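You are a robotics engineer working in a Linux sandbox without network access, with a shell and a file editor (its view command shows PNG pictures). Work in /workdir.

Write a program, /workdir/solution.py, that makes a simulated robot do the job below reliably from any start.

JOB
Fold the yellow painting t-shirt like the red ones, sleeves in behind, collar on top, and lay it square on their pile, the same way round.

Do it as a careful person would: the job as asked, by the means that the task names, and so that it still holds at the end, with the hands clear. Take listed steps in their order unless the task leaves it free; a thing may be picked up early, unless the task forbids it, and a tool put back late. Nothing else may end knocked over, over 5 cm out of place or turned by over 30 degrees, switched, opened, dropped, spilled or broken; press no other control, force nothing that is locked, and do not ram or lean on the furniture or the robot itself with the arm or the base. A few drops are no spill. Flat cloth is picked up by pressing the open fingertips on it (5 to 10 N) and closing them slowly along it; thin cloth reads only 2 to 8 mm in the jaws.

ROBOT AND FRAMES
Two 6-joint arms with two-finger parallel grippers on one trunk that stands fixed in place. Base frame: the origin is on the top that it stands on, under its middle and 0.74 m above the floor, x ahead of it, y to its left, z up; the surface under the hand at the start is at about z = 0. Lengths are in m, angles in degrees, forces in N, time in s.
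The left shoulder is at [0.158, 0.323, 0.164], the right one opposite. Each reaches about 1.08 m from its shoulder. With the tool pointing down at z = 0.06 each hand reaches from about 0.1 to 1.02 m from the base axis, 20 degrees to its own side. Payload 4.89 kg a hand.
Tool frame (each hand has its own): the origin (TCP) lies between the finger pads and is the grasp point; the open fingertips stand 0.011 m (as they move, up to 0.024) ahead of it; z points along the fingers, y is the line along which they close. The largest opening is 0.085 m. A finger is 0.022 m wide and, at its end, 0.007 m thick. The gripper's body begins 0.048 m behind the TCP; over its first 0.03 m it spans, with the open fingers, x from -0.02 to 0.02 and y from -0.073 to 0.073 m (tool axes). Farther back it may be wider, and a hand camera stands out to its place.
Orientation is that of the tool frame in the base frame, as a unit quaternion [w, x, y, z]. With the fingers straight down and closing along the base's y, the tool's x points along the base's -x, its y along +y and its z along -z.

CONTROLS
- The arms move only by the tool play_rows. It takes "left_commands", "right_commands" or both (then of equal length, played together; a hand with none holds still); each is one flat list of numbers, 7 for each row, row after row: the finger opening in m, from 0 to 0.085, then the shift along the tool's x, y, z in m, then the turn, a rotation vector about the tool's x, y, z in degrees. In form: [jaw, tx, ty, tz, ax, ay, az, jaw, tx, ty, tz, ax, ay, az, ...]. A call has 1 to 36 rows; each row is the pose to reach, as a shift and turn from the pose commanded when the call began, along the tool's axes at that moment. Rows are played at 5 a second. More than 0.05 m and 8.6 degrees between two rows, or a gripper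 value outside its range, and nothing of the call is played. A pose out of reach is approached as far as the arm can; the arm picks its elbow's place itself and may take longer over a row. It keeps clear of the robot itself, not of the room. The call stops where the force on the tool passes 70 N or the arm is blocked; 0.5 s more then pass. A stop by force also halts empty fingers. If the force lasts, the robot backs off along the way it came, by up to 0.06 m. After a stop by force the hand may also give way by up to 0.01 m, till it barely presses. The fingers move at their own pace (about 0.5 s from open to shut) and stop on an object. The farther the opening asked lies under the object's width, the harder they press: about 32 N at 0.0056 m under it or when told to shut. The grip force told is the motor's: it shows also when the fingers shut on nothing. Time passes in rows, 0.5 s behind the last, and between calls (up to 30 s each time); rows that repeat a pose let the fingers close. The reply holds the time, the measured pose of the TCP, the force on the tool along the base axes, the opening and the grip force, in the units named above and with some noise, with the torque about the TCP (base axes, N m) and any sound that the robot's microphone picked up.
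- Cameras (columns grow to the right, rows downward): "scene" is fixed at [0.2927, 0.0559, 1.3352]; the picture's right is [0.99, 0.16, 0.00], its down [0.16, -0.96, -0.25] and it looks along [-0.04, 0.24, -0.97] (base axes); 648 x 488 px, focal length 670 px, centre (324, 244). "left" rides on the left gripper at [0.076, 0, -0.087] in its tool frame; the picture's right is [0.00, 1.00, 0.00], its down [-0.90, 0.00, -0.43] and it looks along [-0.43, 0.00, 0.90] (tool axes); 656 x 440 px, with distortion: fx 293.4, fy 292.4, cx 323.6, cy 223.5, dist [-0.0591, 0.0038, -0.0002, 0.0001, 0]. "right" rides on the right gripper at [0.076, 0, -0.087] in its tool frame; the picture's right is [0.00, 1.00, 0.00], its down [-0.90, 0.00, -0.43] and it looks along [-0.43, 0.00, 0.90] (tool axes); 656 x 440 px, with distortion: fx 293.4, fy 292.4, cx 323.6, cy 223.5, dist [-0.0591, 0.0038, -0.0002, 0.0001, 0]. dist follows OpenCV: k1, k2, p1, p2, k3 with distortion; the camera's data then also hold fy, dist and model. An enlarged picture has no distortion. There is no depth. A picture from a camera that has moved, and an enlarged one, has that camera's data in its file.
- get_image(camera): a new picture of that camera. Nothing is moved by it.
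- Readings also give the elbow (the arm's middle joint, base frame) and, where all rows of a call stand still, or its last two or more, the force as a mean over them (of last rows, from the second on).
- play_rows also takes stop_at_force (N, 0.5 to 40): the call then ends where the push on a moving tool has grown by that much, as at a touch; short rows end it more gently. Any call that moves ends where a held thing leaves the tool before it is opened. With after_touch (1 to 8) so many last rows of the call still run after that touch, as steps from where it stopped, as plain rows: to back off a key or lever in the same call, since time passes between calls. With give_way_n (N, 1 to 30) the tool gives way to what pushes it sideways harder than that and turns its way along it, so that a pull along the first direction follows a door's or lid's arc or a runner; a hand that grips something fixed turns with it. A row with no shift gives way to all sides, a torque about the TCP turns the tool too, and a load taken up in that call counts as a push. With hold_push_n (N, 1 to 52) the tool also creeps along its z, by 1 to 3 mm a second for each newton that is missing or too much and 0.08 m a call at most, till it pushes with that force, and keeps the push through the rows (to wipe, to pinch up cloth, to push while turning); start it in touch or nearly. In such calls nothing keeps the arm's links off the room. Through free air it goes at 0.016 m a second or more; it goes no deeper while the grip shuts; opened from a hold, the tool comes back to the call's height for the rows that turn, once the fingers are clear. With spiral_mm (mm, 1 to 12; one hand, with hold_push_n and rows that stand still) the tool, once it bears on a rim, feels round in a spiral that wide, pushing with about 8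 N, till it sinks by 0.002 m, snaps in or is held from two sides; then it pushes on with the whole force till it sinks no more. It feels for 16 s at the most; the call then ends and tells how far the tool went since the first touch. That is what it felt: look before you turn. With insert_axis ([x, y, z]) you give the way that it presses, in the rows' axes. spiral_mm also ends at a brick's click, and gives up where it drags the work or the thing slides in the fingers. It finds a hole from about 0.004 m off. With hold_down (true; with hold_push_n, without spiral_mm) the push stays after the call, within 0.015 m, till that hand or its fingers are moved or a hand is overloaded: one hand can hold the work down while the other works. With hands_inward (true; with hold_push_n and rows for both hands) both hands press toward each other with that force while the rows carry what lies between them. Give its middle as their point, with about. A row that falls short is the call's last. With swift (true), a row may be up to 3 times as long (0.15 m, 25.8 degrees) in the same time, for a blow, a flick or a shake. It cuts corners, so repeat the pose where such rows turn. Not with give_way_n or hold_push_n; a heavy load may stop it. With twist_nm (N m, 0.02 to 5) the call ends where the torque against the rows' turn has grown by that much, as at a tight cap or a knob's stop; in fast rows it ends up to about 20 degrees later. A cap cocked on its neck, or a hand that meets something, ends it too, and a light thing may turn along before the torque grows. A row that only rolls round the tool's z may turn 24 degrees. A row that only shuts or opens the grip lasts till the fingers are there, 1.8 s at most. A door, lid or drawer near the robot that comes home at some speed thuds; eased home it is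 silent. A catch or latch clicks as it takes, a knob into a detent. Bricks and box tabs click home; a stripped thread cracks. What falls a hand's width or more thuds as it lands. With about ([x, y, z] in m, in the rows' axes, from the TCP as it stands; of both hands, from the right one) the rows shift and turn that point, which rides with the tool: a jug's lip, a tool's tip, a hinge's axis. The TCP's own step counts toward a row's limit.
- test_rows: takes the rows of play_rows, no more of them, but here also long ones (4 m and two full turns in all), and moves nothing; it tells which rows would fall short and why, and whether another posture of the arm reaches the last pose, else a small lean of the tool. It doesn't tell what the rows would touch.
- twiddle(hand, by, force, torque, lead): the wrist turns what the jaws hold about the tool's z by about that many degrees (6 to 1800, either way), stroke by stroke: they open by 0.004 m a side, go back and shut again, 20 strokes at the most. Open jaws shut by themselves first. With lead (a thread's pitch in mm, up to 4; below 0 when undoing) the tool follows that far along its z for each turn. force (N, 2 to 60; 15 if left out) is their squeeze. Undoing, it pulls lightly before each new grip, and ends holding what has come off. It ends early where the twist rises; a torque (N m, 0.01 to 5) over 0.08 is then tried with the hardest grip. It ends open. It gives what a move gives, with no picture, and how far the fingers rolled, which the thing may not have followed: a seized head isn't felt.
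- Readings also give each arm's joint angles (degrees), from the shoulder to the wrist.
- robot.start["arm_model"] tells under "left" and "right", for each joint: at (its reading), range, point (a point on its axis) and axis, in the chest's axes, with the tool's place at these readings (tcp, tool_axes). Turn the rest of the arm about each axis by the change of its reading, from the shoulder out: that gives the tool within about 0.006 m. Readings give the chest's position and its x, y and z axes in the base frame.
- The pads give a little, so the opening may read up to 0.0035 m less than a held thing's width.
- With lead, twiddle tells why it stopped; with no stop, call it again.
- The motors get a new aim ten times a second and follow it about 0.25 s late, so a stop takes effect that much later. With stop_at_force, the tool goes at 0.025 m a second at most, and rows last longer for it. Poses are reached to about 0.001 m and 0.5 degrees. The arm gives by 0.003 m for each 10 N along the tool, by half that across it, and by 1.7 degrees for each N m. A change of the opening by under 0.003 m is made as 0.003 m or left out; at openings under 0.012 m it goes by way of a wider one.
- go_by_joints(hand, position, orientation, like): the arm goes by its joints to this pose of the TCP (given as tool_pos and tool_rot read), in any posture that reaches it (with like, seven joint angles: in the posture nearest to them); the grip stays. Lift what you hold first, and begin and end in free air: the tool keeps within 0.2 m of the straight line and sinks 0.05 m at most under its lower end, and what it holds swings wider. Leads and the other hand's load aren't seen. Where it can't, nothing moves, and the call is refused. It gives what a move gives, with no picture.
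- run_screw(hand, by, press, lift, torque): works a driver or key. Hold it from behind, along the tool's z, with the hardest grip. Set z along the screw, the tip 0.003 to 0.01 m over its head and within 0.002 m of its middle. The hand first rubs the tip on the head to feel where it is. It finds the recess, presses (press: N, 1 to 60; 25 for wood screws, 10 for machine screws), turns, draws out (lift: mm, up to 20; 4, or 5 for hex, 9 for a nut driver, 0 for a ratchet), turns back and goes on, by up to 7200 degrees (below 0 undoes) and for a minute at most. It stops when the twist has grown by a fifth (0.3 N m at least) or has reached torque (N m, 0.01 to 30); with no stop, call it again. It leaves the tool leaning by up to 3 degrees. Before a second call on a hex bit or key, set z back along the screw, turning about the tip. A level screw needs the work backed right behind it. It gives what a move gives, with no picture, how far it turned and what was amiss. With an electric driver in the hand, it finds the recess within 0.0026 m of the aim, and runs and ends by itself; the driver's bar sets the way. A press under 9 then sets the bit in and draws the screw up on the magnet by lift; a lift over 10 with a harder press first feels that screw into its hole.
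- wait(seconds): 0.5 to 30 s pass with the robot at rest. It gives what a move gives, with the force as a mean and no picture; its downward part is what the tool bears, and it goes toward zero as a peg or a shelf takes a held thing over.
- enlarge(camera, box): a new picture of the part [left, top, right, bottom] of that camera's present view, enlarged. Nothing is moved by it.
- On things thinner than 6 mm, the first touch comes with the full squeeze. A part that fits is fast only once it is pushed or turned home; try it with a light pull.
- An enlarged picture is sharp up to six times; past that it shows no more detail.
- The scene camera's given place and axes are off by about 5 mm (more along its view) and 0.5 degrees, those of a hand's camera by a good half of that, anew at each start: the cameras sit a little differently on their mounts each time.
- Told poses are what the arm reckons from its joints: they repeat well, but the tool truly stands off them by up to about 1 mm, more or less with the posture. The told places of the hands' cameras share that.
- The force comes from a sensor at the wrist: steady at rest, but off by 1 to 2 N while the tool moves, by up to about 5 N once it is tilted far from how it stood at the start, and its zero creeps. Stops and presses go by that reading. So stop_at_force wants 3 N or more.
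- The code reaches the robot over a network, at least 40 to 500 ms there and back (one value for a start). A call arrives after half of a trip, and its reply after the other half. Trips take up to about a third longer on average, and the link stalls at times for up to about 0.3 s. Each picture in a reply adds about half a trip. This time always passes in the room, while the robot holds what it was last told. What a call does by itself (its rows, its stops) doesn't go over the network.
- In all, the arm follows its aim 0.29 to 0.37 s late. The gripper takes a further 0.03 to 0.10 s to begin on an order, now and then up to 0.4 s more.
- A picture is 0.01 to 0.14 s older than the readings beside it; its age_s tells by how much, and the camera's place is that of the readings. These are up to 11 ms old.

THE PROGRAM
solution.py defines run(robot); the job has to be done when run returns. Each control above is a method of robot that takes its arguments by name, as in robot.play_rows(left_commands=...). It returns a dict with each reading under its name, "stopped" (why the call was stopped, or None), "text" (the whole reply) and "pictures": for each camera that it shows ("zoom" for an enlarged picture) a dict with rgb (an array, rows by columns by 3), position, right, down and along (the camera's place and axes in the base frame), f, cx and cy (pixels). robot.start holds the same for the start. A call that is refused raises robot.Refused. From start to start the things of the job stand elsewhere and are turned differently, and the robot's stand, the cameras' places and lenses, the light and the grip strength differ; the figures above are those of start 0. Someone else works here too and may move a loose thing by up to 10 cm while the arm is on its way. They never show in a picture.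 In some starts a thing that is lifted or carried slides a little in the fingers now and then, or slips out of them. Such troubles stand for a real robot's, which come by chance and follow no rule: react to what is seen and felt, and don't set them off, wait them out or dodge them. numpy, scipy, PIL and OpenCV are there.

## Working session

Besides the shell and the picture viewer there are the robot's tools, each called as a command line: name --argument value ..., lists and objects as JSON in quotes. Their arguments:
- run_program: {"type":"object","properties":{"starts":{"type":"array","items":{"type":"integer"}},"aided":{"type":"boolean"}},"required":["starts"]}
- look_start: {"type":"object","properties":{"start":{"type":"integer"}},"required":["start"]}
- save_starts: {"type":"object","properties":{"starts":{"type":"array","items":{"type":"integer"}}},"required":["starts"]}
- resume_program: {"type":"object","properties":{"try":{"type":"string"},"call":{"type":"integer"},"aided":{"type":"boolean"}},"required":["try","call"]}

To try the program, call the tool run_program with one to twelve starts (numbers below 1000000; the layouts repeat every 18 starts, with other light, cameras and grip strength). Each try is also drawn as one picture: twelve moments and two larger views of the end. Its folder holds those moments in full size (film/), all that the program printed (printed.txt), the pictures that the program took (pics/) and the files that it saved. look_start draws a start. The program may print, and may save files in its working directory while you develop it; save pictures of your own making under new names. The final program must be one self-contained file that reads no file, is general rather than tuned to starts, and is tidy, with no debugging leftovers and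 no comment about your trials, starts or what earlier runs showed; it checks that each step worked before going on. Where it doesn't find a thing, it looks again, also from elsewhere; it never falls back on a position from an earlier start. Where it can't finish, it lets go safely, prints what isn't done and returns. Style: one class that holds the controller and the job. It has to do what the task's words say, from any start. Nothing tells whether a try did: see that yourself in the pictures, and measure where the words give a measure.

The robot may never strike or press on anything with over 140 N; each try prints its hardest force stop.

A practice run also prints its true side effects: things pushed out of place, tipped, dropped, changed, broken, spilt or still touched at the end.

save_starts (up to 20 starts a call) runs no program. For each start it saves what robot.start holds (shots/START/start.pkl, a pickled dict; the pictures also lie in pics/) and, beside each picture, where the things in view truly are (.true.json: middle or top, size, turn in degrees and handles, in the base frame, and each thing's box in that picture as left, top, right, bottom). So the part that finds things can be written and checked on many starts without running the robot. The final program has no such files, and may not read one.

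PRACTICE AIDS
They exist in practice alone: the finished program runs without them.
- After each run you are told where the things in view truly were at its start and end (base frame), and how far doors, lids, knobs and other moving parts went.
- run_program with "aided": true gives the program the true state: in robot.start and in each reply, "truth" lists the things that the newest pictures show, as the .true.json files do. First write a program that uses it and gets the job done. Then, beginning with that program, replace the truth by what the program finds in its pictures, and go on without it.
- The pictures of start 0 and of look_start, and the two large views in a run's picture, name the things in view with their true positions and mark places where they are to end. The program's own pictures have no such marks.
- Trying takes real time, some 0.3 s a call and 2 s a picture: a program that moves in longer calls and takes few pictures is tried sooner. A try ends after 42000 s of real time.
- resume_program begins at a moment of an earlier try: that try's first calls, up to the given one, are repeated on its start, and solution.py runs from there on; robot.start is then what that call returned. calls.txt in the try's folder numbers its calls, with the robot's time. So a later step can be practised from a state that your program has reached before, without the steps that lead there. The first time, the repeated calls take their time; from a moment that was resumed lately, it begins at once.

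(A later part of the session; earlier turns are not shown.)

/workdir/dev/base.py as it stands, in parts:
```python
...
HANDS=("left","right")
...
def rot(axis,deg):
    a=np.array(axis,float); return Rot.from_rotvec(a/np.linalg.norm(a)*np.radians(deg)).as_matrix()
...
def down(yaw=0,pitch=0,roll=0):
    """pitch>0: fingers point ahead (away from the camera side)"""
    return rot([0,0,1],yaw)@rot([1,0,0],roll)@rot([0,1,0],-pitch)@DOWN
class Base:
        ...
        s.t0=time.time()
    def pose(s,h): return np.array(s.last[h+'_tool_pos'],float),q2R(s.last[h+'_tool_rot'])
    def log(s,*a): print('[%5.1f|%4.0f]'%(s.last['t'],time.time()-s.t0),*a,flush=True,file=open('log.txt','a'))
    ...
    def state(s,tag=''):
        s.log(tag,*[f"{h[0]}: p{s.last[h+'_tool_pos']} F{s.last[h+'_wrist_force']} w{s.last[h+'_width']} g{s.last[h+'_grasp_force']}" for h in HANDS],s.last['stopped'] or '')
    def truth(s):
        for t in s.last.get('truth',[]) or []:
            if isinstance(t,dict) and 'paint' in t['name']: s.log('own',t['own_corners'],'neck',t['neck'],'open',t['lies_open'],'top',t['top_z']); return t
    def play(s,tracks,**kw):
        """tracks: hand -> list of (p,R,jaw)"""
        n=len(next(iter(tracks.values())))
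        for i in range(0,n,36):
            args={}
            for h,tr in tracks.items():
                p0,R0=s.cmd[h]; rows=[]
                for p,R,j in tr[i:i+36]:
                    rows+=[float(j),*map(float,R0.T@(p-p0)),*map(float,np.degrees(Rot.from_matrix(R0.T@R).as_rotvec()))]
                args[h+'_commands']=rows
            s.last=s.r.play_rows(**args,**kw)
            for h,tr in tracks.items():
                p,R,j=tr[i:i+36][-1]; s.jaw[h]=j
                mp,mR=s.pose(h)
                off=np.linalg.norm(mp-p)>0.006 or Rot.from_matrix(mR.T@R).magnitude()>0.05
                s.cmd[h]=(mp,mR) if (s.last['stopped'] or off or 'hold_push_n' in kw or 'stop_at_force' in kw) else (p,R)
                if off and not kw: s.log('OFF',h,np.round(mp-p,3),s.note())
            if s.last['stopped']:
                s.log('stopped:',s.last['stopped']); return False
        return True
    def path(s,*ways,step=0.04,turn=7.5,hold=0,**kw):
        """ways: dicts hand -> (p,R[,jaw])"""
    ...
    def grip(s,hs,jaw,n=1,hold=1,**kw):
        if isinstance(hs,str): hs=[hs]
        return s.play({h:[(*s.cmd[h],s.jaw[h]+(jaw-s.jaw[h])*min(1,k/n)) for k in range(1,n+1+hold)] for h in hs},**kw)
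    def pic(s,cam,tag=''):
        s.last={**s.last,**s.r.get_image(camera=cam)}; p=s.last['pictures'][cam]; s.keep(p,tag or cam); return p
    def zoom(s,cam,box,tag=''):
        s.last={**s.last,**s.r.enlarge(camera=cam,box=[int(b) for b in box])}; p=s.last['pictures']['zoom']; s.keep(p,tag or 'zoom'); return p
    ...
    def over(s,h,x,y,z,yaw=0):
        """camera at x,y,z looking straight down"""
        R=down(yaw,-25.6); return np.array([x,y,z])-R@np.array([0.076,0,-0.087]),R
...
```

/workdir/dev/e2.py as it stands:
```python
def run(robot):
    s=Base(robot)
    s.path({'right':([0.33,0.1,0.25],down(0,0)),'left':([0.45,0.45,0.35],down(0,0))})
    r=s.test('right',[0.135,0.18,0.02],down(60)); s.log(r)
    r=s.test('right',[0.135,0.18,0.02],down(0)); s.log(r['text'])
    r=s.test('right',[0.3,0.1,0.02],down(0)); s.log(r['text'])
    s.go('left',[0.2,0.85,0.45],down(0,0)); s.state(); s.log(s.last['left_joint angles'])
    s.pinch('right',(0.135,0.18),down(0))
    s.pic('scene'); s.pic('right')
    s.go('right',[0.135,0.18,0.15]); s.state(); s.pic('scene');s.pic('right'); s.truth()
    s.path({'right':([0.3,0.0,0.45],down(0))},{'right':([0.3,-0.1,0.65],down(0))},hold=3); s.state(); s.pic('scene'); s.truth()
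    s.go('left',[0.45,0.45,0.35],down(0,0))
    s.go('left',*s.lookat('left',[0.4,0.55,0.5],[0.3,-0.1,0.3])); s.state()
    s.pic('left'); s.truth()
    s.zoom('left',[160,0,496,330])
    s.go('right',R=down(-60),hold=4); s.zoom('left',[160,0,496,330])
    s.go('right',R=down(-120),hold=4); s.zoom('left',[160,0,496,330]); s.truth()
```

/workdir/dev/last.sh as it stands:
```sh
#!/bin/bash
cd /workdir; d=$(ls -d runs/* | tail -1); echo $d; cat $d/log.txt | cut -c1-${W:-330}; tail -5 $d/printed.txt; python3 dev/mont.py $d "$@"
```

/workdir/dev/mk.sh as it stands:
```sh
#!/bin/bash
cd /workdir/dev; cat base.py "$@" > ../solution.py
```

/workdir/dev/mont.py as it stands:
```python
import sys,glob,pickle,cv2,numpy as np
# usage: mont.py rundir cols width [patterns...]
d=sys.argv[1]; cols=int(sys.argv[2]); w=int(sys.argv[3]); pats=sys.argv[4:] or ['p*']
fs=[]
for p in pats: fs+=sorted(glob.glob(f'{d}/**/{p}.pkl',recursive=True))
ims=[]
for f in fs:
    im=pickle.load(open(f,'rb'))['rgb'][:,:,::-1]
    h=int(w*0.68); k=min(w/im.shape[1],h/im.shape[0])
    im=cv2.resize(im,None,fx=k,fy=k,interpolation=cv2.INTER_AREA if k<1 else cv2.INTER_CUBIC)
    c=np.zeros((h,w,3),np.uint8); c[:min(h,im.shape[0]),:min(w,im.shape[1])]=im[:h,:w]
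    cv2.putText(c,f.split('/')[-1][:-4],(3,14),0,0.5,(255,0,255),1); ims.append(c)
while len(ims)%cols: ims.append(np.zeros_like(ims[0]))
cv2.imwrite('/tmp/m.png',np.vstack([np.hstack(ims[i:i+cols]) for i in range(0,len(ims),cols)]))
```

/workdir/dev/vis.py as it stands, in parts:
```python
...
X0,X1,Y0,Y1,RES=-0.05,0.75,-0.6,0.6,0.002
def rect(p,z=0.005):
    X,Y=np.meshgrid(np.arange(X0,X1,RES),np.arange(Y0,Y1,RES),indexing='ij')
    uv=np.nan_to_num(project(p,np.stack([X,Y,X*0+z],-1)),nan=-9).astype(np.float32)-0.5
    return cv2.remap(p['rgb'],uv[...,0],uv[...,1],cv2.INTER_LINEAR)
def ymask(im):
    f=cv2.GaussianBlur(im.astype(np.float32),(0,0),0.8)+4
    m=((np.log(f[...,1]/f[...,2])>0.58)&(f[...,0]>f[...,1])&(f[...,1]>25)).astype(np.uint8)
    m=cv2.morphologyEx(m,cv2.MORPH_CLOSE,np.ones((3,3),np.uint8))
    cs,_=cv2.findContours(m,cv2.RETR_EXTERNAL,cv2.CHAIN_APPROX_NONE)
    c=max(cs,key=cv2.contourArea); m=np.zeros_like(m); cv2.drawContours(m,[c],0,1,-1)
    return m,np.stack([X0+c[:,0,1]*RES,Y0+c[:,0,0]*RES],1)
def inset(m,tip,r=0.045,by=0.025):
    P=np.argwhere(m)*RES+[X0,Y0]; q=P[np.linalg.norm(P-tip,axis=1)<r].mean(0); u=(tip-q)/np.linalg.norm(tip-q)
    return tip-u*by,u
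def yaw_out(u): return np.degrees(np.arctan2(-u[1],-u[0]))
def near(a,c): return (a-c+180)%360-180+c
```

View /tmp/m.png

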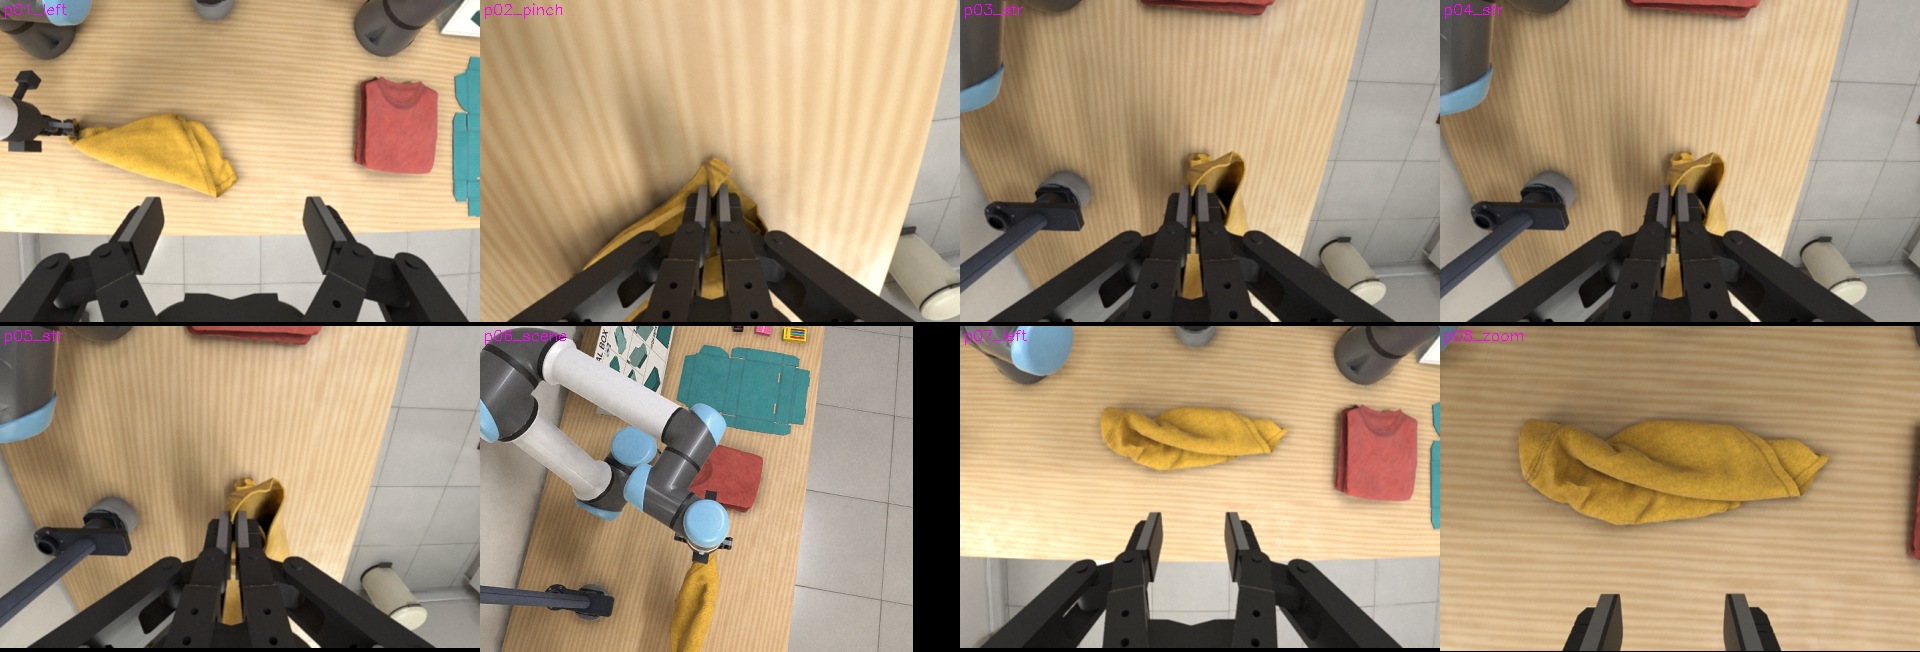

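```bash
cd /workdir/dev; cat > kin.py <<'EOF'
class Arm:
    """Kinematics of one arm, from the description that the robot gives of itself."""
    def __init__(s,model,chest):
        k=[0,1,3,4,5,6]
        s.at=np.array(model['at'])[k]; s.range=np.array(model['range'])[k]
        s.pt=np.array(model['point'])[k]+chest; s.ax=np.array(model['axis'])[k]; s.ax/=np.linalg.norm(s.ax,axis=1)[:,None]
        s.tcp=np.array(model['tcp'])+chest; s.R=Rot.from_matrix(np.array(model['tool_axes']).T).as_matrix()
    def fk(s,q):
        R=np.eye(3); t=np.zeros(3); P=[]; A=[]
        for p,a,d in zip(s.pt,s.ax,np.radians(q-s.at)):
            P.append(R@p+t); A.append(R@a)
            Q=cv2.Rodrigues(a*d)[0]; t=t+R@(p-Q@p); R=R@Q
        return R@s.tcp+t,R@s.R,np.array(P),np.array(A)
    def ik(s,p,R,q):
        q=np.array(q,float)
        for _ in range(40):
            p1,R1,P,A=s.fk(q); e=np.r_[p-p1,0.3*cv2.Rodrigues(R@R1.T)[0].ravel()]
            if np.linalg.norm(e)<2e-4: return q
            J=np.vstack([np.cross(A,p1-P).T,0.3*A.T]); dq=J.T@np.linalg.solve(J@J.T+1e-5*np.eye(6),e)
            q+=np.degrees(dq*min(1,0.4/np.abs(dq).max()))
        return None
EOF
cat > /tmp/t.py <<'EOF'
exec(open('/workdir/dev/base.py').read()); exec(open('/workdir/dev/kin.py').read())
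d=pickle.load(open('/workdir/shots/0/start.pkl','rb'))
A={h:Arm(d['arm_model'][h],np.array(d['chest position'])) for h in HANDS}
np.set_printoptions(precision=3,suppress=True,linewidth=200)
for h,p in(('left',[0.2832,0.1785,0.3142]),('left',[0.2835,0.1839,0.3236]),('right',[0.2845,-0.1825,0.3238]),('right',[0.2943,-0.1847,0.3241])):
    q=A[h].ik(np.array(p),down(-90 if h=='left' else 90),A[h].at); print(h,q,A[h].fk(q)[2][2])
a=A['left']
for pitch in (0,-25,-45):
  for z in (0.03,0.2,0.35,0.5):
    print('pitch',pitch,'z',z)
    for y in (0.0,0.1,0.2):
        out=[]
        for x in (0.1,0.15,0.2,0.25,0.3,0.35,0.4,0.5):
            q=a.ik(np.array([x,y,z]),rot([0,1,0],-pitch)@down(-90),a.at)
            out.append(np.nan if q is None else a.fk(q)[2][2][0])
        print('   y',y,np.array(out))
EOF
python3 /tmp/t.py; grep -m1 -A0 'leant' ../runs/008_start0/log.txt
```

```text
left [ 23.186 -26.794 114.882  88.088  90.    -66.813] [-0.119  0.489  0.543]
left [ 22.207 -27.333 113.779  86.446  90.    -67.793] [-0.123  0.487  0.541]
right [ 22.41  -27.037 113.613  86.576  90.    -67.587] [-0.121 -0.487  0.542]
right [ 21.326 -26.193 113.136  86.943  90.    -68.671] [-0.117 -0.482  0.545]
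pitch 0 z 0.03
   y 0.0 [0.079 0.089 0.102 0.118 0.137 0.158 0.181 0.231]
   y 0.1 [0.033 0.037 0.049 0.068 0.092 0.119 0.147 0.205]
   y 0.2 [-0.104 -0.096 -0.064 -0.021  0.023  0.065  0.105  0.177]
pitch 0 z 0.2
   y 0.0 [0.027 0.025 0.029 0.04  0.056 0.077 0.103 0.162]
   y 0.1 [-0.043 -0.055 -0.054 -0.041 -0.019  0.009  0.042  0.115]
   y 0.2 [-0.174 -0.19  -0.18  -0.152 -0.114 -0.07  -0.024  0.068]
pitch 0 z 0.35
   y 0.0 [0.016 0.012 0.013 0.021 0.036 0.056 0.081 0.143]
   y 0.1 [-0.049 -0.063 -0.066 -0.057 -0.04  -0.014  0.017  0.09 ]
   y 0.2 [-0.16  -0.178 -0.174 -0.154 -0.125 -0.089 -0.048  0.04 ]
pitch 0 z 0.5
   y 0.0 [0.03  0.028 0.032 0.042 0.058 0.08  0.108 0.18 ]
   y 0.1 [-0.027 -0.038 -0.038 -0.029 -0.011  0.014  0.045  0.121]
   y 0.2 [-0.101 -0.135 -0.13  -0.112 -0.086 -0.053 -0.015  0.071]
pitch -25 z 0.03
   y 0.0 [0.102 0.117 0.135 0.156 0.179 0.203 0.229 0.284]
   y 0.1 [0.044 0.062 0.085 0.112 0.141 0.17  0.2   0.261]
   y 0.2 [-0.075 -0.034  0.01   0.053  0.094  0.133  0.17   0.239]
pitch -25 z 0.2
   y 0.0 [0.031 0.042 0.058 0.08  0.105 0.134 0.165 0.233]
   y 0.1 [-0.052 -0.038 -0.016  0.012  0.045  0.081  0.118  0.196]
   y 0.2 [-0.173 -0.145 -0.108 -0.065 -0.019  0.027  0.072  0.162]
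pitch -25 z 0.35
   y 0.0 [0.015 0.025 0.04  0.061 0.088 0.118 0.152 0.23 ]
   y 0.1 [-0.061 -0.051 -0.032 -0.006  0.026  0.061  0.1    0.185]
   y 0.2 [-0.164 -0.144 -0.113 -0.077 -0.037  0.007  0.052  0.146]
pitch -25 z 0.5
   y 0.0 [0.035 0.047 0.065 0.09  0.12  0.156 0.199   nan]
   y 0.1 [-0.032 -0.02  -0.     0.027  0.06   0.097  0.14   0.248]
   y 0.2 [-0.117 -0.098 -0.07  -0.036  0.002  0.045  0.091  0.196]
pitch -45 z 0.03
   y 0.0 [0.144 0.163 0.185 0.208 0.233 0.259 0.285 0.34 ]
   y 0.1 [0.101 0.125 0.151 0.179 0.207 0.236 0.265 0.324]
   y 0.2 [0.031 0.07  0.108 0.144 0.179 0.212 0.244 0.308]
pitch -45 z 0.2
   y 0.0 [0.062 0.082 0.106 0.134 0.164 0.196 0.229 0.301]
   y 0.1 [-0.011  0.016  0.047  0.081  0.118  0.155  0.193  0.271]
   y 0.2 [-0.107 -0.065 -0.021  0.025  0.07   0.115  0.158  0.244]
pitch -45 z 0.35
   y 0.0 [0.039 0.058 0.082 0.111 0.144 0.18  0.219 0.31 ]
   y 0.1 [-0.033 -0.01   0.02   0.054  0.092  0.132  0.174  0.266]
   y 0.2 [-0.12  -0.085 -0.045 -0.003  0.042  0.088  0.135  0.232]
pitch -45 z 0.5
   y 0.0 [0.056 0.078 0.105 0.138 0.177 0.224 0.289   nan]
   y 0.1 [-0.009  0.016  0.046  0.081  0.122  0.167  0.219    nan]
   y 0.2 [-0.082 -0.05  -0.013  0.028  0.072  0.12   0.172  0.307]
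[ 51.0| 282] OFF left [ 0.033  0.    -0.036] the left upper arm leant on something, up to 48 N | hardest press of base, trunk or arm so far: 50 N | stops so far: 1 | stopped in row 15 (right hand): the arm was blocked (upper arm on something outside); the commanded pose is now the measured one
```

```bash
cd /workdir/dev; cat >> kin.py <<'EOF'
    def rear(s,q):
        _,_,P,A=s.fk(q); n=P[1]-P[0]; n/=np.linalg.norm(n)
        return min(P[2][0]-0.06*n[0],P[2][0]+0.2*n[0])-0.06*np.sqrt(1-n[0]**2)
class Dev(Base):
    def __init__(s,robot):
        Base.__init__(s,robot)
        m=robot.start.get('arm_model') or pickle.load(open('/workdir/shots/0/start.pkl','rb'))['arm_model']
        s.arm={h:Arm(m[h],np.array([0,0,0.164])) for h in HANDS}
    def q(s,h): return np.array(s.last[h+'_joint angles'])[[0,1,3,4,5,6]]
    def play(s,tracks,**kw):
        for h,tr in tracks.items():
            q=s.q(h)
            for p,R,j in tr:
                q=s.arm[h].ik(p,R,q)
                if q is None: raise Exception(f'{h} out of reach at {p}')
                if s.arm[h].rear(q)<-0.23: raise Exception(f'{h} near wall at {p} {s.arm[h].rear(q)}')
        ok=Base.play(s,tracks,**kw)
        if not ok and 'stop_at_force' not in kw and 'blocked' in s.last['stopped']: raise Exception(s.last['stopped'])
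        return ok
    def lean(s,h,p,yaw):
        for pitch in range(0,-61,-5):
            R=rot([0,1,0],-pitch)@down(yaw); q=s.arm[h].ik(np.array(p,float),R,s.q(h))
            if q is not None and s.arm[h].rear(q)>-0.205: break
        return np.array(p,float),R
    def both(s,x,z,d,y=0): return {'left':s.lean('left',[x,y+d/2,z],-90),'right':s.lean('right',[x,y-d/2,z],90)}
    def fast(s,*w,**kw): return s.path(*w,step=0.049,turn=8.5,**kw)
    def pinch3(s,goals,jaw=0.04,zp=0.0245,n=7):
        """press by position, shut in rows that move a little"""
        s.fast({h:s.lean(h,[*xy,0.10],a)+(jaw,) for h,(xy,a) in goals.items()},{h:([*xy,0.045],down(a),jaw) for h,(xy,a) in goals.items()},hold=1)
        s.path({h:([*xy,zp-0.002],) for h,(xy,a) in goals.items()},step=0.012); s.state('press')
        s.play({h:[(np.array([*xy,zp-0.002+0.003*min(k,n)/n]),down(a),jaw*max(0,1-k/n)) for k in range(1,n+1)] for h,(xy,a) in goals.items()}); s.state('shut')
EOF
sed -i 's/,s.last\[.stopped.\] or ..)$/)/' base.py
sed -i "s/s.log('stopped:',s.last\['stopped'\])/s.log('stopped:',s.last['stopped'][:90])/" base.py
cat > e5.py <<'EOF'
def run(robot):
    s=Dev(robot); s.state()
    p=s.pic('left'); m,c=ymask(rect(p)); a=s.cmd['right'][0][:2]
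    tip=c[np.argmax(np.linalg.norm(c-a,axis=1))]; g,u=inset(m,tip); s.log('tip',tip,g,u,yaw_out(u))
    s.pinch3({'left':(g,near(yaw_out(u),-90))}); s.pic('left','pinch')
    d=np.linalg.norm(g-a); s.log('d',d)
    def spread(d,x1):
        s.fast({h:(s.cmd[h][0]+[0,0,0.1],) for h in HANDS},s.both(0.42,0.3,d-0.02),s.both(0.5,0.42,d),hold=1); s.state('up'); s.truth()
        f0=s.last['right_wrist_force'][1]-s.last['left_wrist_force'][1]
        for k in range(1,9):
            d+=0.02
            s.path(s.both(0.5,0.42,d)); s.state('stretch %.3f'%d)
            if s.last['right_wrist_force'][1]-s.last['left_wrist_force'][1]>f0+2.5: break
        s.truth(); s.pic('left','str'); d-=0.015
        s.fast(s.both(0.52,0.3,d),s.both(0.42,0.2,d),s.both(0.3,0.09,d),s.both(x1+0.04,0.04,d),s.both(x1,0.035,d)); s.state('laid'); s.truth()
    spread(d,0.2)
    s.grip('left',0.04,hold=0)
    s.fast({'left':s.lean('left',s.cmd['left'][0]+[0.02,0.02,0.1],-90)},{'left':s.over('left',0.44,0.05,0.5)}); s.state()
    p=s.pic('left'); s.truth(); s.zoom('left',[130,20,480,280])
    m,c=ymask(rect(p)); a=s.cmd['right'][0][:2]
    tip=c[np.argmax(c[:,0])]; g,u=inset(m,tip); s.log('tip',tip,g,u,yaw_out(u))
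    s.pinch3({'left':(g,near(yaw_out(u),-90))}); s.pic('left','pinch')
    spread(min(0.34,np.linalg.norm(g-a)),0.17)
    s.grip(HANDS,0.04,hold=0)
    s.fast({h:s.lean(h,s.cmd[h][0]+[0.02,0,0.1],a) for h,a in zip(HANDS,(-90,90))},{'left':s.over('left',0.44,0.0,0.5),'right':([0.42,-0.45,0.25],down(60))}); s.state()
    s.pic('left'); s.truth(); s.zoom('left',[150,20,500,280])
EOF
./mk.sh vis.py kin.py e5.py
cat > mock.py <<'EOF'
# dry run on a kinematic stand-in: mock.py lx ly lz rx ry rz picture.pkl
import sys,os,pickle,numpy as np,runpy
os.makedirs('/tmp/mock',exist_ok=True); os.chdir('/tmp/mock'); open('log.txt','w')
G=runpy.run_path('/workdir/solution.py'); Rot=G['Rot']
class M:
    def __init__(s,poses,pic):
        s.start=pickle.load(open('/workdir/shots/0/start.pkl','rb')); s.pic=pic
        s.arm={h:G['Arm'](s.start['arm_model'][h],np.array([0,0,0.164])) for h in G['HANDS']}
        s.q={h:s.arm[h].at for h in s.arm}; s.P=poses; s.t=0
        for h in s.arm: s.q[h]=s.arm[h].ik(*poses[h],s.q[h])
        s.start.update(s.rep())
    def rep(s):
        r={'stopped':None,'text':'','t':s.t}
        for h,(p,R) in s.P.items():
            r[h+'_tool_pos']=list(np.round(p,4).tolist()); r[h+'_tool_rot']=G['R2q'](R); r[h+'_joint angles']=np.insert(s.q[h],2,0); r[h+'_wrist_force']=[0,0,0]
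        return r
    def play_rows(s,**k):
        for h in s.arm:
            if h+'_commands' in k:
                rows=np.reshape(k[h+'_commands'],(-1,7)); p0,R0=s.P[h]; n=len(rows)
                for r in rows:
                    p,R=p0+R0@r[1:4],R0@Rot.from_rotvec(np.radians(r[4:])).as_matrix()
                    f=3 if k.get('swift') else 1
                    assert np.linalg.norm(p-s.P[h][0])<=0.05*f+1e-9 and np.degrees(Rot.from_matrix(R.T@s.P[h][1]).magnitude())<=8.6*f
                    s.P[h]=p,R; s.q[h]=s.arm[h].ik(p,R,s.q[h])
                    assert (s.q[h]>s.arm[h].range[:,0]).all() and (s.q[h]<s.arm[h].range[:,1]).all(),(h,s.q[h])
        s.t+=0.7+0.2*n; return s.rep()
    def get_image(s,camera): return {'pictures':{camera:s.pic}}
    def enlarge(s,camera,box): return {'pictures':{'zoom':s.pic}}
    def wait(s,seconds): s.t+=seconds; return s.rep()
a=list(map(float,sys.argv[1:9])); D=G['down']
m=M({'left':(np.array(a[:3]),D(a[3])),'right':(np.array(a[4:7]),D(a[7]))},pickle.load(open(sys.argv[9],'rb')))
try: G['run'](m)
finally: print(os.popen('tail -3 log.txt').read())
EOF
python3 mock.py 0.43 0.05 0.39 0 0.32 -0.33 0.036 0 /workdir/runs/008_start0/p01_left.pkl 2>&1 | tail -8
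```

```text
    ~~~~~~~~^^^^^^^^^^^^^^^^^^^^^^^^^^^^^^^^^^^
  File "/workdir/solution.py", line 177, in pinch3
    s.path({h:([*xy,zp-0.002],) for h,(xy,a) in goals.items()},step=0.012); s.state('press')
                                                                            ~~~~~~~^^^^^^^^^
  File "/workdir/solution.py", line 24, in state
    s.log(tag,*[f"{h[0]}: p{s.last[h+'_tool_pos']} F{s.last[h+'_wrist_force']} w{s.last[h+'_width']} g{s.last[h+'_grasp_force']}" for h in HANDS])
                                                                                 ~~~~~~^^^^^^^^^^^^
KeyError: 'left_width'
```

```bash
cd /workdir/dev; sed -i "s/r\[h+'_wrist_force'\]=\[0,0,0\]/r[h+'_wrist_force']=[0,0,0]; r[h+'_width']=0.005; r[h+'_grasp_force']=0/" mock.py; python3 mock.py 0.43 0.05 0.39 0 0.32 -0.33 0.036 0 /workdir/runs/008_start0/p01_left.pkl 2>&1 | tail -8
```

```text
                                ~~~~~~^^^^^^^^^^^^^^^^^^^^^^^^^^^^^
  File "/workdir/solution.py", line 67, in path
    return s.play(tr,**kw)
           ~~~~~~^^^^^^^^^
  File "/workdir/solution.py", line 163, in play
    if s.arm[h].rear(q)<-0.23: raise Exception(f'{h} near wall at {p} {s.arm[h].rear(q)}')
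                               ^^^^^^^^^^^^^^^^^^^^^^^^^^^^^^^^^^^^^^^^^^^^^^^^^^^^^^^^^^^
Exception: right near wall at [ 0.2        -0.26068041  0.06833333] -0.23285177342989066
```

```bash
cd /workdir/dev; sed -i 's/for k in range(1,9):/for k in range(1,8):/; s/            d+=0.02/            if d>0.47: break\n            d+=0.02/' e5.py; ./mk.sh vis.py kin.py e5.py; python3 mock.py 0.43 0.05 0.39 0 0.32 -0.33 0.036 0 /workdir/runs/008_start0/p01_left.pkl 2>&1 | tail -5
```

```text
           ~~~~~~^^^^^^^^^
  File "/workdir/solution.py", line 163, in play
    if s.arm[h].rear(q)<-0.23: raise Exception(f'{h} near wall at {p} {s.arm[h].rear(q)}')
                               ^^^^^^^^^^^^^^^^^^^^^^^^^^^^^^^^^^^^^^^^^^^^^^^^^^^^^^^^^^^
Exception: right near wall at [ 0.2        -0.23068041  0.10166667] -0.24671499879859046
```

```bash
cd /workdir/dev; cat >> kin.py <<'EOF'
    def yaw(s,h): R=s.cmd[h][1]; return np.degrees(np.arctan2(-R[0,1],R[1,1]))
    def up(s,h,dz): return s.lean(h,s.cmd[h][0]+[0,0,dz],s.yaw(h))
EOF
sed -i 's/s.fast({h:(s.cmd\[h\]\[0\]+\[0,0,0.1\],) for h in HANDS},s.both(0.42/s.fast({h:s.up(h,0.1) for h in HANDS},s.both(0.42/' e5.py; ./mk.sh vis.py kin.py e5.py; python3 mock.py 0.43 0.05 0.39 0 0.32 -0.33 0.036 0 /workdir/runs/008_start0/p01_left.pkl 2>&1 | tail -5
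```

```text
[ 42.7|   0] stretch 0.480 l: p[0.5, 0.24, 0.42] F[0, 0, 0] w0.005 g0 r: p[0.5, -0.24, 0.42] F[0, 0, 0] w0.005 g0
[ 46.4|   0] laid l: p[0.17, 0.2325, 0.035] F[0, 0, 0] w0.005 g0 r: p[0.17, -0.2325, 0.035] F[0, 0, 0] w0.005 g0
[ 50.8|   0]  l: p[0.4709, 0.0, 0.3887] F[0, 0, 0] w0.005 g0 r: p[0.42, -0.45, 0.25] F[0, 0, 0] w0.005 g0
```

resume_program --try "007_start0" --call 17 --aided true

```text
start 0: the program ran to its end; ended at 90 s after 30 calls; force stops 0; side effects: none; picture: runs/009_start0/film.png
truly, at the start (base frame, m): painting t-shirt middle [0.231, 0.147, 0.026], its own corners (two of the hem, then the upper outer ends) [[0.212, 0.146, 0.001], [0.266, 0.107, 0.001], [0.301, 0.082, 0.005], [0.141, 0.188, 0.001]], the middle of its top edge [0.277, 0.042, 0.001], 24% lying open; teal box left front ear middle [0.47, 0.622, 0.002], turned to -0.0 degrees (shut 90.0, open 0.0); teal box left side middle [0.382, 0.622, 0.002], turned to 0.0 degrees (shut 90.0, open 0.0); teal box front wall middle [0.468, 0.745, 0.002], turned to -0.0 degrees (shut 90.0, open 0.0); teal box wall top middle [0.493, 0.745, 0.002], turned to -0.0 degrees (shut 90.0, open 0.0); teal box inner wall middle [0.517, 0.745, 0.002], turned to 0.0 degrees (shut 90.0, open 0.0); teal box middle [0.382, 0.745, 0.002], turned 90.0 degrees; teal box left back ear middle [0.297, 0.622, 0.002], turned to 0.0 degrees (shut 90.0, open 0.0); teal box back wall middle [0.296, 0.745, 0.002], turned to -0.0 degrees (shut 90.0, open 0.0); folded red t-shirt middle [0.31, 0.433, 0.031], turned 85.0 degrees; teal box right front ear middle [0.47, 0.868, 0.002], turned to -0.0 degrees (shut 90.0, open 0.0); folded red t-shirt middle [0.3, 0.435, 0.01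], turned 83.0 degrees; teal box left lid wing middle [0.213, 0.632, 0.002], turned to 0.0 degrees (shut 90.0, open 0.0); teal box right side middle [0.382, 0.868, 0.002], turned to 0.0 degrees (shut 90.0, open 0.0); teal box lid middle [0.216, 0.745, 0.002], turned to -0.0 degrees (shut 90.0, open 0.0); teal box right back ear middle [0.297, 0.868, 0.002], turned to 0.0 degrees (shut 90.0, open 0.0)
truly, at the end (base frame, m): painting t-shirt middle [0.245, -0.031, 0.008], its own corners (two of the hem, then the upper outer ends) [[0.41, -0.2, 0.008], [0.453, 0.102, 0.002], [0.162, 0.216, 0.021], [0.164, -0.202, 0.009]], the middle of its top edge [0.253, -0.019, 0.006], 64% lying open
truly, parts that move: teal box left front ear turns from 90 (shut) to 0 (open) degrees: -0 at the start, -0 to -0 on the way, -0 at the end; teal box left side turns from 90 (shut) to 0 (open) degrees: 0 at the start, 0 to 0 on the way, 0 at the end; teal box front wall turns from 90 (shut) to 0 (open) degrees: -0 at the start, -0 to -0 on the way, -0 at the end; teal box wall top turns from 90 (shut) to 0 (open) degrees: -0 at the start, -0 to -0 on the way, -0 at the end; teal box inner wall turns from 90 (shut) to 0 (open) degrees: 0 at the start, 0 to 0 on the way, 0 at the end; teal box left back ear turns from 90 (shut) to 0 (open) degrees: 0 at the start, 0 to 0 on the way, 0 at the end; teal box back wall turns from 90 (shut) to 0 (open) degrees: -0 at the start, -0 to -0 on the way, -0 at the end; teal box right front ear turns from 90 (shut) to 0 (open) degrees: -0 at the start, -0 to -0 on the way, -0 at the end
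```

```bash
W=150 /workdir/dev/last.sh 3 600 p0[2-9]* p1*
```

```text
runs/009_start0
[ 34.1|   0]  l: p[0.4294, 0.0498, 0.389] F[-0.7, -0.5, -0.2] w0.0853 g0.2 r: p[0.3218, -0.331, 0.036] F[-0.2, 1.3, 0.6] w0.0073 g15.1
[ 34.1|   2] tip [0.436 0.054] [0.43191631 0.02933579] [0.16334755 0.98656859] -99.4012536019362
[ 39.2|  93] press l: p[0.4307, 0.0272, 0.025] F[-1.8, 1.0, 6.2] w0.0408 g0.6 r: p[0.3218, -0.3309, 0.0361] F[-0.4, 1.5, 0.5] w0.0073 g15.7
[ 42.2| 154] shut l: p[0.4308, 0.0268, 0.0268] F[0.5, 0.7, 5.4] w0.0023 g31.8 r: p[0.3219, -0.3309, 0.0361] F[-0.2, 1.4, 0.3] w0.0073 g15.8
[ 42.2| 157] d 0.376785721843056
[ 46.8| 230] up l: p[0.5006, 0.1883, 0.4184] F[0.2, 0.6, -1.0] w0.0023 g31.5 r: p[0.4994, -0.1887, 0.4193] F[-0.4, 0.4, -0.8] w0.0073 g14.7
[ 46.8| 230] own [[0.457, 0.035, 0.233], [0.512, 0.203, 0.407], [0.512, 0.08, 0.081], [0.5, -0.184, 0.393]] neck [0.497, -0.142, 0.191] open 0.21 top 
[ 47.8| 241] stretch 0.397 l: p[0.5005, 0.1986, 0.4188] F[-0.2, 0.2, -1.4] w0.0023 g31.9 r: p[0.4997, -0.1982, 0.4198] F[-0.1, 0.4, -0.2] w0.0073 g14.
[ 48.7| 252] stretch 0.417 l: p[0.5002, 0.208, 0.4187] F[-0.4, -0.5, -1.2] w0.0023 g31.7 r: p[0.4994, -0.2082, 0.4195] F[-0.1, 1.5, -0.5] w0.0073 g14.
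[ 49.7| 262] stretch 0.437 l: p[0.5004, 0.2183, 0.4182] F[-0.6, -0.9, -0.6] w0.0023 g32.0 r: p[0.4993, -0.2178, 0.4191] F[0.2, 1.9, -0.6] w0.0073 g15.
[ 49.7| 262] own [[0.469, 0.019, 0.25], [0.511, 0.237, 0.409], [0.51, 0.082, 0.099], [0.499, -0.213, 0.393]] neck [0.491, -0.144, 0.197] open 0.17 top
[ 53.4| 316] laid l: p[0.1985, 0.2083, 0.0356] F[-0.3, -0.4, -0.9] w0.0023 g31.7 r: p[0.2003, -0.2116, 0.0348] F[0.4, 0.7, -0.3] w0.0073 g15.0
[ 53.4| 316] own [[0.337, 0.023, 0.002], [0.207, 0.228, 0.025], [0.494, 0.087, 0.005], [0.196, -0.206, 0.008]] neck [0.393, -0.138, 0.002] open 0.62 t
[ 58.3| 394]  l: p[0.4713, 0.0497, 0.3878] F[-0.7, -0.3, -0.6] w0.0403 g0.0 r: p[0.2005, -0.2116, 0.0348] F[0.2, 0.2, -0.3] w0.0073 g15.3
[ 58.3| 396] own [[0.336, 0.018, 0.002], [0.343, 0.194, 0.005], [0.491, 0.086, 0.006], [0.196, -0.206, 0.008]] neck [0.393, -0.138, 0.002] open 0.53 t
[ 58.3| 400] tip [0.49  0.076] [0.46595402 0.06915962] [0.96183927 0.27361509] -164.1205005119266
[ 65.2| 496] press l: p[0.4646, 0.0671, 0.0247] F[-1.9, 0.6, 9.4] w0.0408 g1.3 r: p[0.2004, -0.2116, 0.0348] F[0.5, 0.4, -0.2] w0.0073 g15.3
[ 72.4| 618] shut l: p[0.4648, 0.0669, 0.0265] F[0.2, 0.4, 5.0] w0.0047 g5.4 r: p[0.2004, -0.2116, 0.0348] F[0.1, 0.5, 0.1] w0.0073 g15.0
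[ 76.5| 692] up l: p[0.5004, 0.1705, 0.4181] F[0.0, 0.0, -0.7] w0.0044 g4.1 r: p[0.4997, -0.1704, 0.4194] F[0.0, 0.2, -0.6] w0.0068 g14.7
[ 76.5| 692] own [[0.512, -0.087, 0.145], [0.483, 0.105, 0.079], [0.491, 0.195, 0.405], [0.5, -0.165, 0.392]] neck [0.505, -0.012, 0.271] open 0.21 to
[ 77.5| 706] stretch 0.360 l: p[0.5009, 0.1804, 0.4186] F[0.3, -0.2, -1.3] w0.0044 g4.4 r: p[0.499, -0.1797, 0.4201] F[0.3, 0.7, -0.4] w0.0068 g14.3
[ 78.4| 722] stretch 0.380 l: p[0.5, 0.1899, 0.4186] F[0.1, -0.5, -0.2] w0.0044 g4.3 r: p[0.4995, -0.1898, 0.4197] F[0.4, 1.0, -0.3] w0.0068 g14.7
[ 79.4| 735] stretch 0.400 l: p[0.5009, 0.2, 0.4182] F[-0.5, -1.4, -0.9] w0.0044 g4.5 r: p[0.4994, -0.1995, 0.4194] F[0.4, 0.8, -0.2] w0.0068 g14.9
[ 80.3| 750] stretch 0.420 l: p[0.5, 0.2098, 0.418] F[0.7, -1.9, 0.0] w0.0044 g4.1 r: p[0.4999, -0.2094, 0.4194] F[-0.1, 2.7, -0.2] w0.0068 g15.2
[ 80.3| 750] own [[0.534, -0.133, 0.148], [0.485, 0.104, 0.093], [0.492, 0.235, 0.404], [0.5, -0.204, 0.392]] neck [0.51, -0.007, 0.315] open 0.15 top
[ 84.3| 819] laid l: p[0.1678, 0.1999, 0.036] F[-0.5, -1.2, -0.6] w0.0044 g3.9 r: p[0.1697, -0.2031, 0.0351] F[0.5, 0.8, 0.6] w0.0068 g14.9
[ 84.3| 819] own [[0.409, -0.198, 0.006], [0.459, 0.101, 0.002], [0.156, 0.226, 0.024], [0.163, -0.197, 0.008]] neck [0.25, -0.01, 0.011] open 0.63 to
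[ 89.2| 855]  l: p[0.4716, -0.0, 0.3887] F[-1.5, -0.1, -0.4] w0.0403 g0.1 r: p[0.421, -0.4501, 0.2499] F[0.1, 0.4, -0.5] w0.04 g0.1
[ 89.2| 855] own [[0.41, -0.2, 0.008], [0.453, 0.102, 0.002], [0.162, 0.216, 0.021], [0.164, -0.202, 0.009]] neck [0.253, -0.019, 0.006] open 0.64 top
```

View /tmp/m.png

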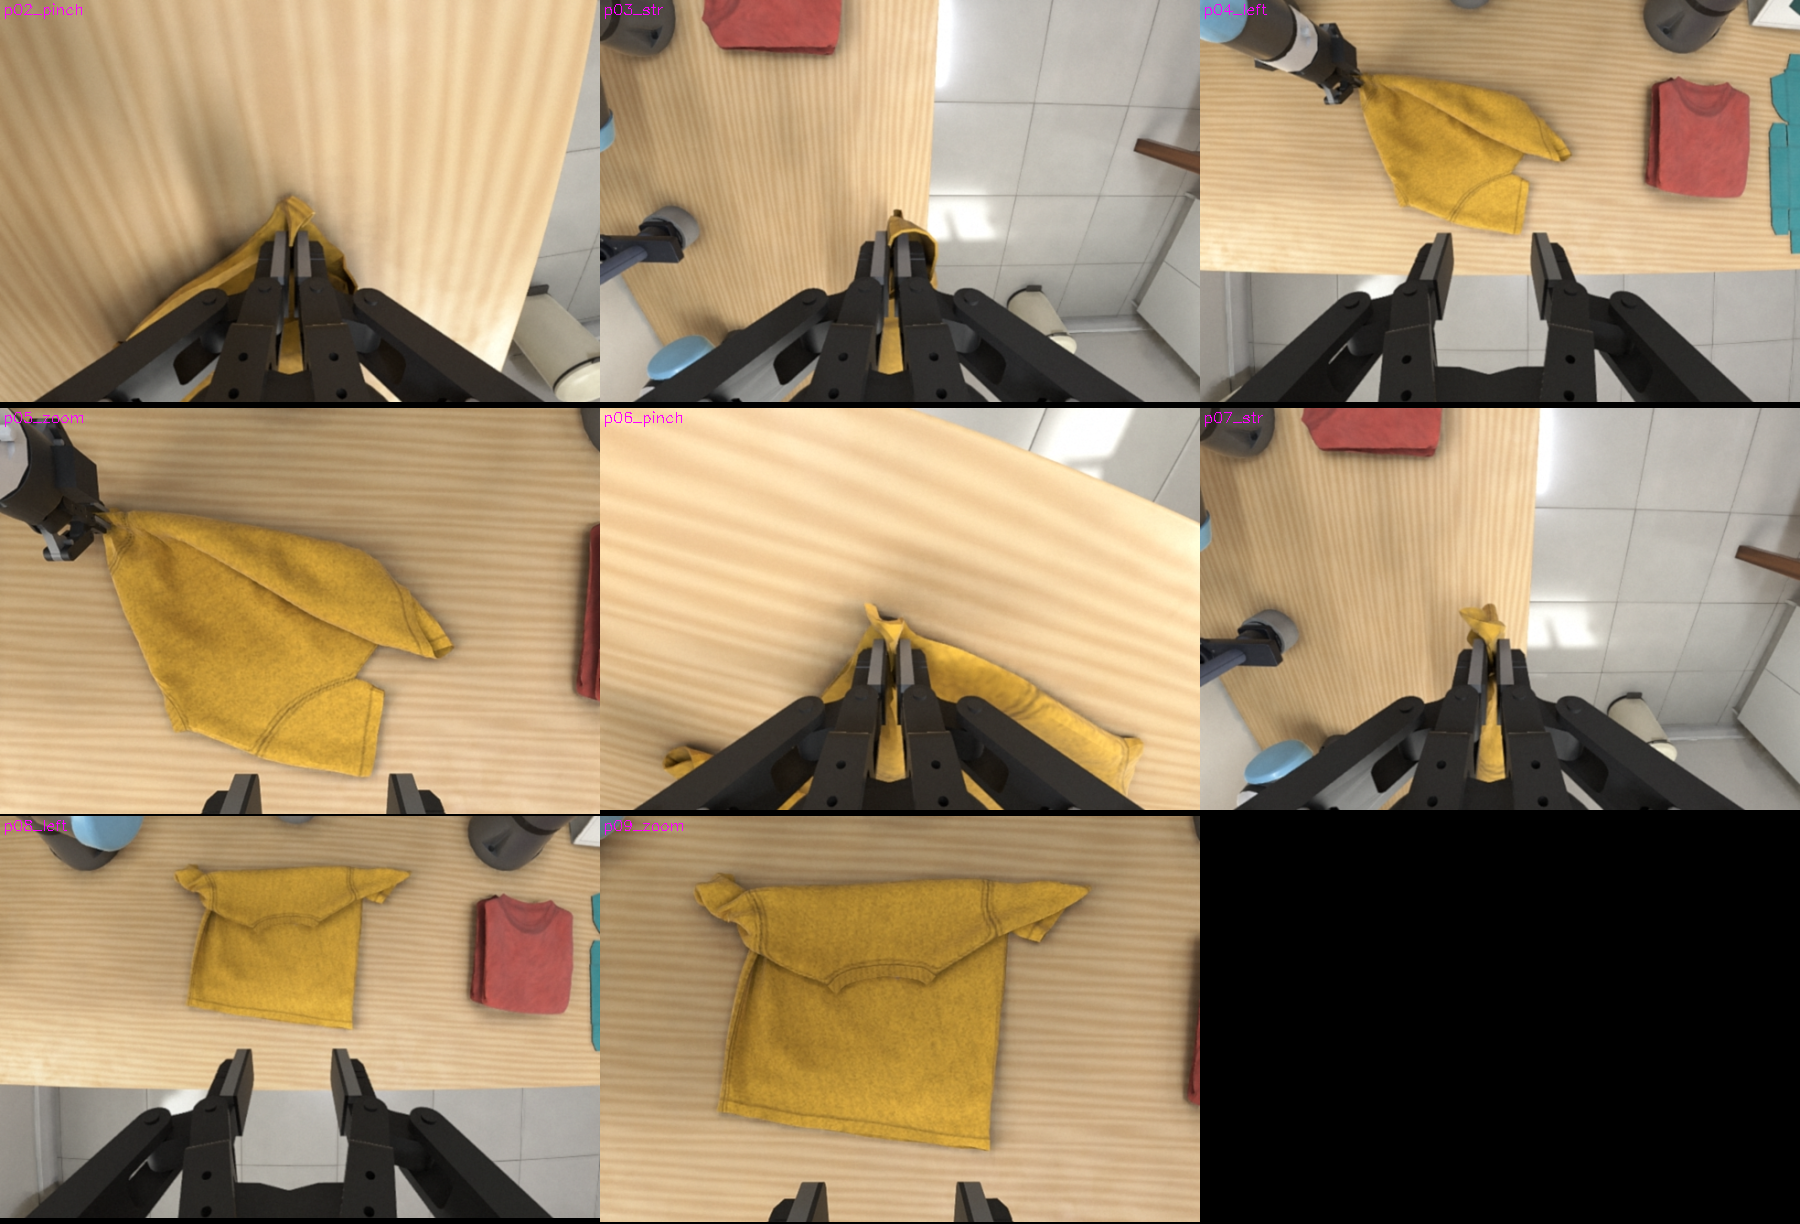

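```bash
cd /workdir/dev; tail -4 ../runs/009_start0/calls.txt; cat >> kin.py <<'EOF'
    def pinch4(s,goals,jaw=0.04,zp=0.0245):
        s.fast({h:s.lean(h,[*xy,0.10],a)+(jaw,) for h,(xy,a) in goals.items()},{h:([*xy,0.045],down(a),jaw) for h,(xy,a) in goals.items()},{h:([*xy,0.034],) for h,(xy,a) in goals.items()},{h:([*xy,zp-0.002],) for h,(xy,a) in goals.items()},hold=1)
        s.state('press')
        js=list(np.arange(jaw-0.007,0.0115,-0.007))+[0,0]
        s.play({h:[(np.array([*xy,zp-0.002+0.003*(k+1)/len(js)]),down(a),j) for k,j in enumerate(js)] for h,(xy,a) in goals.items()}); s.state('shut')
    def survey(s,tag,x=0.46):
        s.fast({h:s.lean(h,[*s.cmd[h][0][:2],max(0.12,s.cmd[h][0][2])],s.yaw(h)) for h in HANDS},{'left':s.over('left',x,0.0,0.5),'right':([0.42,-0.42,0.2],down(70))})
        p=s.pic('left',tag); t=s.truth(); s.zoom('left',[150,10,500,270],tag+'z'); return p,t
    def let(s,away,jaw=0.04):
        s.play({h:[(s.cmd[h][0]+np.array([*(np.array(u)*a),b]),s.cmd[h][1],jaw) for a,b in((0,0.001),(0,0.002),(0,0.003),(0.01,0.012),(0.025,0.035),(0.03,0.07))] for h,u in away.items()})
    def arc(s,h,to,rise,zend=0.04):
        a=s.cmd[h][0]; b=np.array([*to,zend]); y=s.yaw(h)
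        return [{h:s.lean(h,a+(b-a)*u+[0,0,rise*v],y)} for u,v in((0.1,0.35),(0.3,0.8),(0.5,1),(0.7,0.8),(0.9,0.35),(1,0))]
EOF
cat > e6.py <<'EOF'
def run(robot):
    s=Dev(robot); s.state(); s.jaw={h:0.04 for h in HANDS}
    p=s.pic('left'); m,c=ymask(rect(p))
    L=c[np.argmax(c@[1,0.6])]; R=c[np.argmax(c@[1,-0.6])]; e=(L-R)/np.linalg.norm(L-R); n=np.array([e[1],-e[0]]); s.log(L,R,n)
    gl=L-0.015*n-0.018*e; gr=R-0.015*n+0.018*e
    s.fast({'left':([0.44,0.15,0.25],down(-60))})
    s.pinch4({'left':(gl,near(yaw_out(e),-90)),'right':(gr,near(yaw_out(-e),90))}); s.pic('left','pinch')
    d=np.linalg.norm(gl-gr)
    s.fast({h:s.up(h,0.08) for h in HANDS},s.both(0.42,0.3,d),s.both(0.5,0.46,d),hold=2); s.state('up'); s.truth()
    s.fast(s.both(0.55,0.41,d),s.both(0.44,0.27,d),s.both(0.3,0.12,d),s.both(0.2,0.045,d),s.both(0.14,0.035,d)); s.state('laid')
    s.let({h:(-1,0) for h in HANDS})
    p,t=s.survey('flat'); m,c=ymask(rect(p))
    own=np.array(t['own_corners'])[:,:2]; hem=own[:2].mean(0); ax=np.array(t['neck'][:2])-hem; ax/=np.linalg.norm(ax); e=np.array([-ax[1],ax[0]])
    P=np.argwhere(m)*RES+[X0,Y0]
    for h,sg in(('left',1),('right',-1)):
        w=(P-hem)@e*sg; g=P[w>w.max()-0.035].mean(0); dist=(g-hem)@e*sg-0.095; s.log(h,g,dist)
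        if h=='right': s.fast({'left':s.up('left',0.05)},{'left':([0.42,0.35,0.2],down(-30))})
        s.pinch4({h:(g,near(yaw_out(-ax),0))})
        s.path(*s.arc(h,g-2*dist*e*sg+0.015*e*sg,dist*0.65),step=0.04); s.let({h:-e*sg})
    p,t=s.survey('sleeves')
    for h,sg in(('left',1),('right',-1)):
        k=own[:2][np.argmax((own[:2]-hem)@e*sg)]; g=k+0.02*ax-0.012*e*sg; dist=(g-hem)@e*sg-0.095; s.log(h,g,dist)
        if h=='right': s.fast({'left':s.up('left',0.05)},{'left':([0.42,0.35,0.2],down(-30))})
        s.pinch4({h:(g,near(yaw_out(-ax),0))})
        s.path(*s.arc(h,g-2*dist*e*sg,dist*0.6),step=0.04); s.let({h:-e*sg})
    p,t=s.survey('sides')
EOF
./mk.sh vis.py kin.py e6.py
python3 - <<'EOF'
s=open('mock.py').read()
s=s.replace("return {'pictures':{camera:s.pic}}","return {'pictures':{camera:s.pic},'truth':[{'name':'paint','own_corners':[[0.13,0.15,0],[0.13,-0.15,0],[0.42,0.25,0],[0.42,-0.25,0]],'neck':[0.5,0,0],'lies_open':1,'top_z':0}]}")
open('mock.py','w').write(s)
EOF
python3 mock.py 0.47 0.0 0.39 0 0.42 -0.45 0.25 60 /workdir/runs/009_start0/p08_left.pkl 2>&1 | tail -6
```

```text
44 85.7 s play_rows
45 89.2 s play_rows
46 89.3 s get_image
47 89.5 s enlarge
    s.play({h:[(s.cmd[h][0]+np.array([*(np.array(u)*a),b]),s.cmd[h][1],jaw) for a,b in((0,0.001),(0,0.002),(0,0.003),(0.01,0.012),(0.025,0.035),(0.03,0.07))] for h,u in away.items()})
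    ~~~~~~^^^^^^^^^^^^^^^^^^^^^^^^^^^^^^^^^^^^^^^^^^^^^^^^^^^^^^^^^^^^^^^^^^^^^^^^^^^^^^^^^^^^^^^^^^^^^^^^^^^^^^^^^^^^^^^^^^^^^^^^^^^^^^^^^^^^^^^^^^^^^^^^^^^^^^^^^^^^^^^^^^^^^^^^^^^^^
  File "/workdir/solution.py", line 163, in play
    if s.arm[h].rear(q)<-0.23: raise Exception(f'{h} near wall at {p} {s.arm[h].rear(q)}')
                               ^^^^^^^^^^^^^^^^^^^^^^^^^^^^^^^^^^^^^^^^^^^^^^^^^^^^^^^^^^^
Exception: left near wall at [0.11       0.13445327 0.105     ] -0.24936878437276078
```

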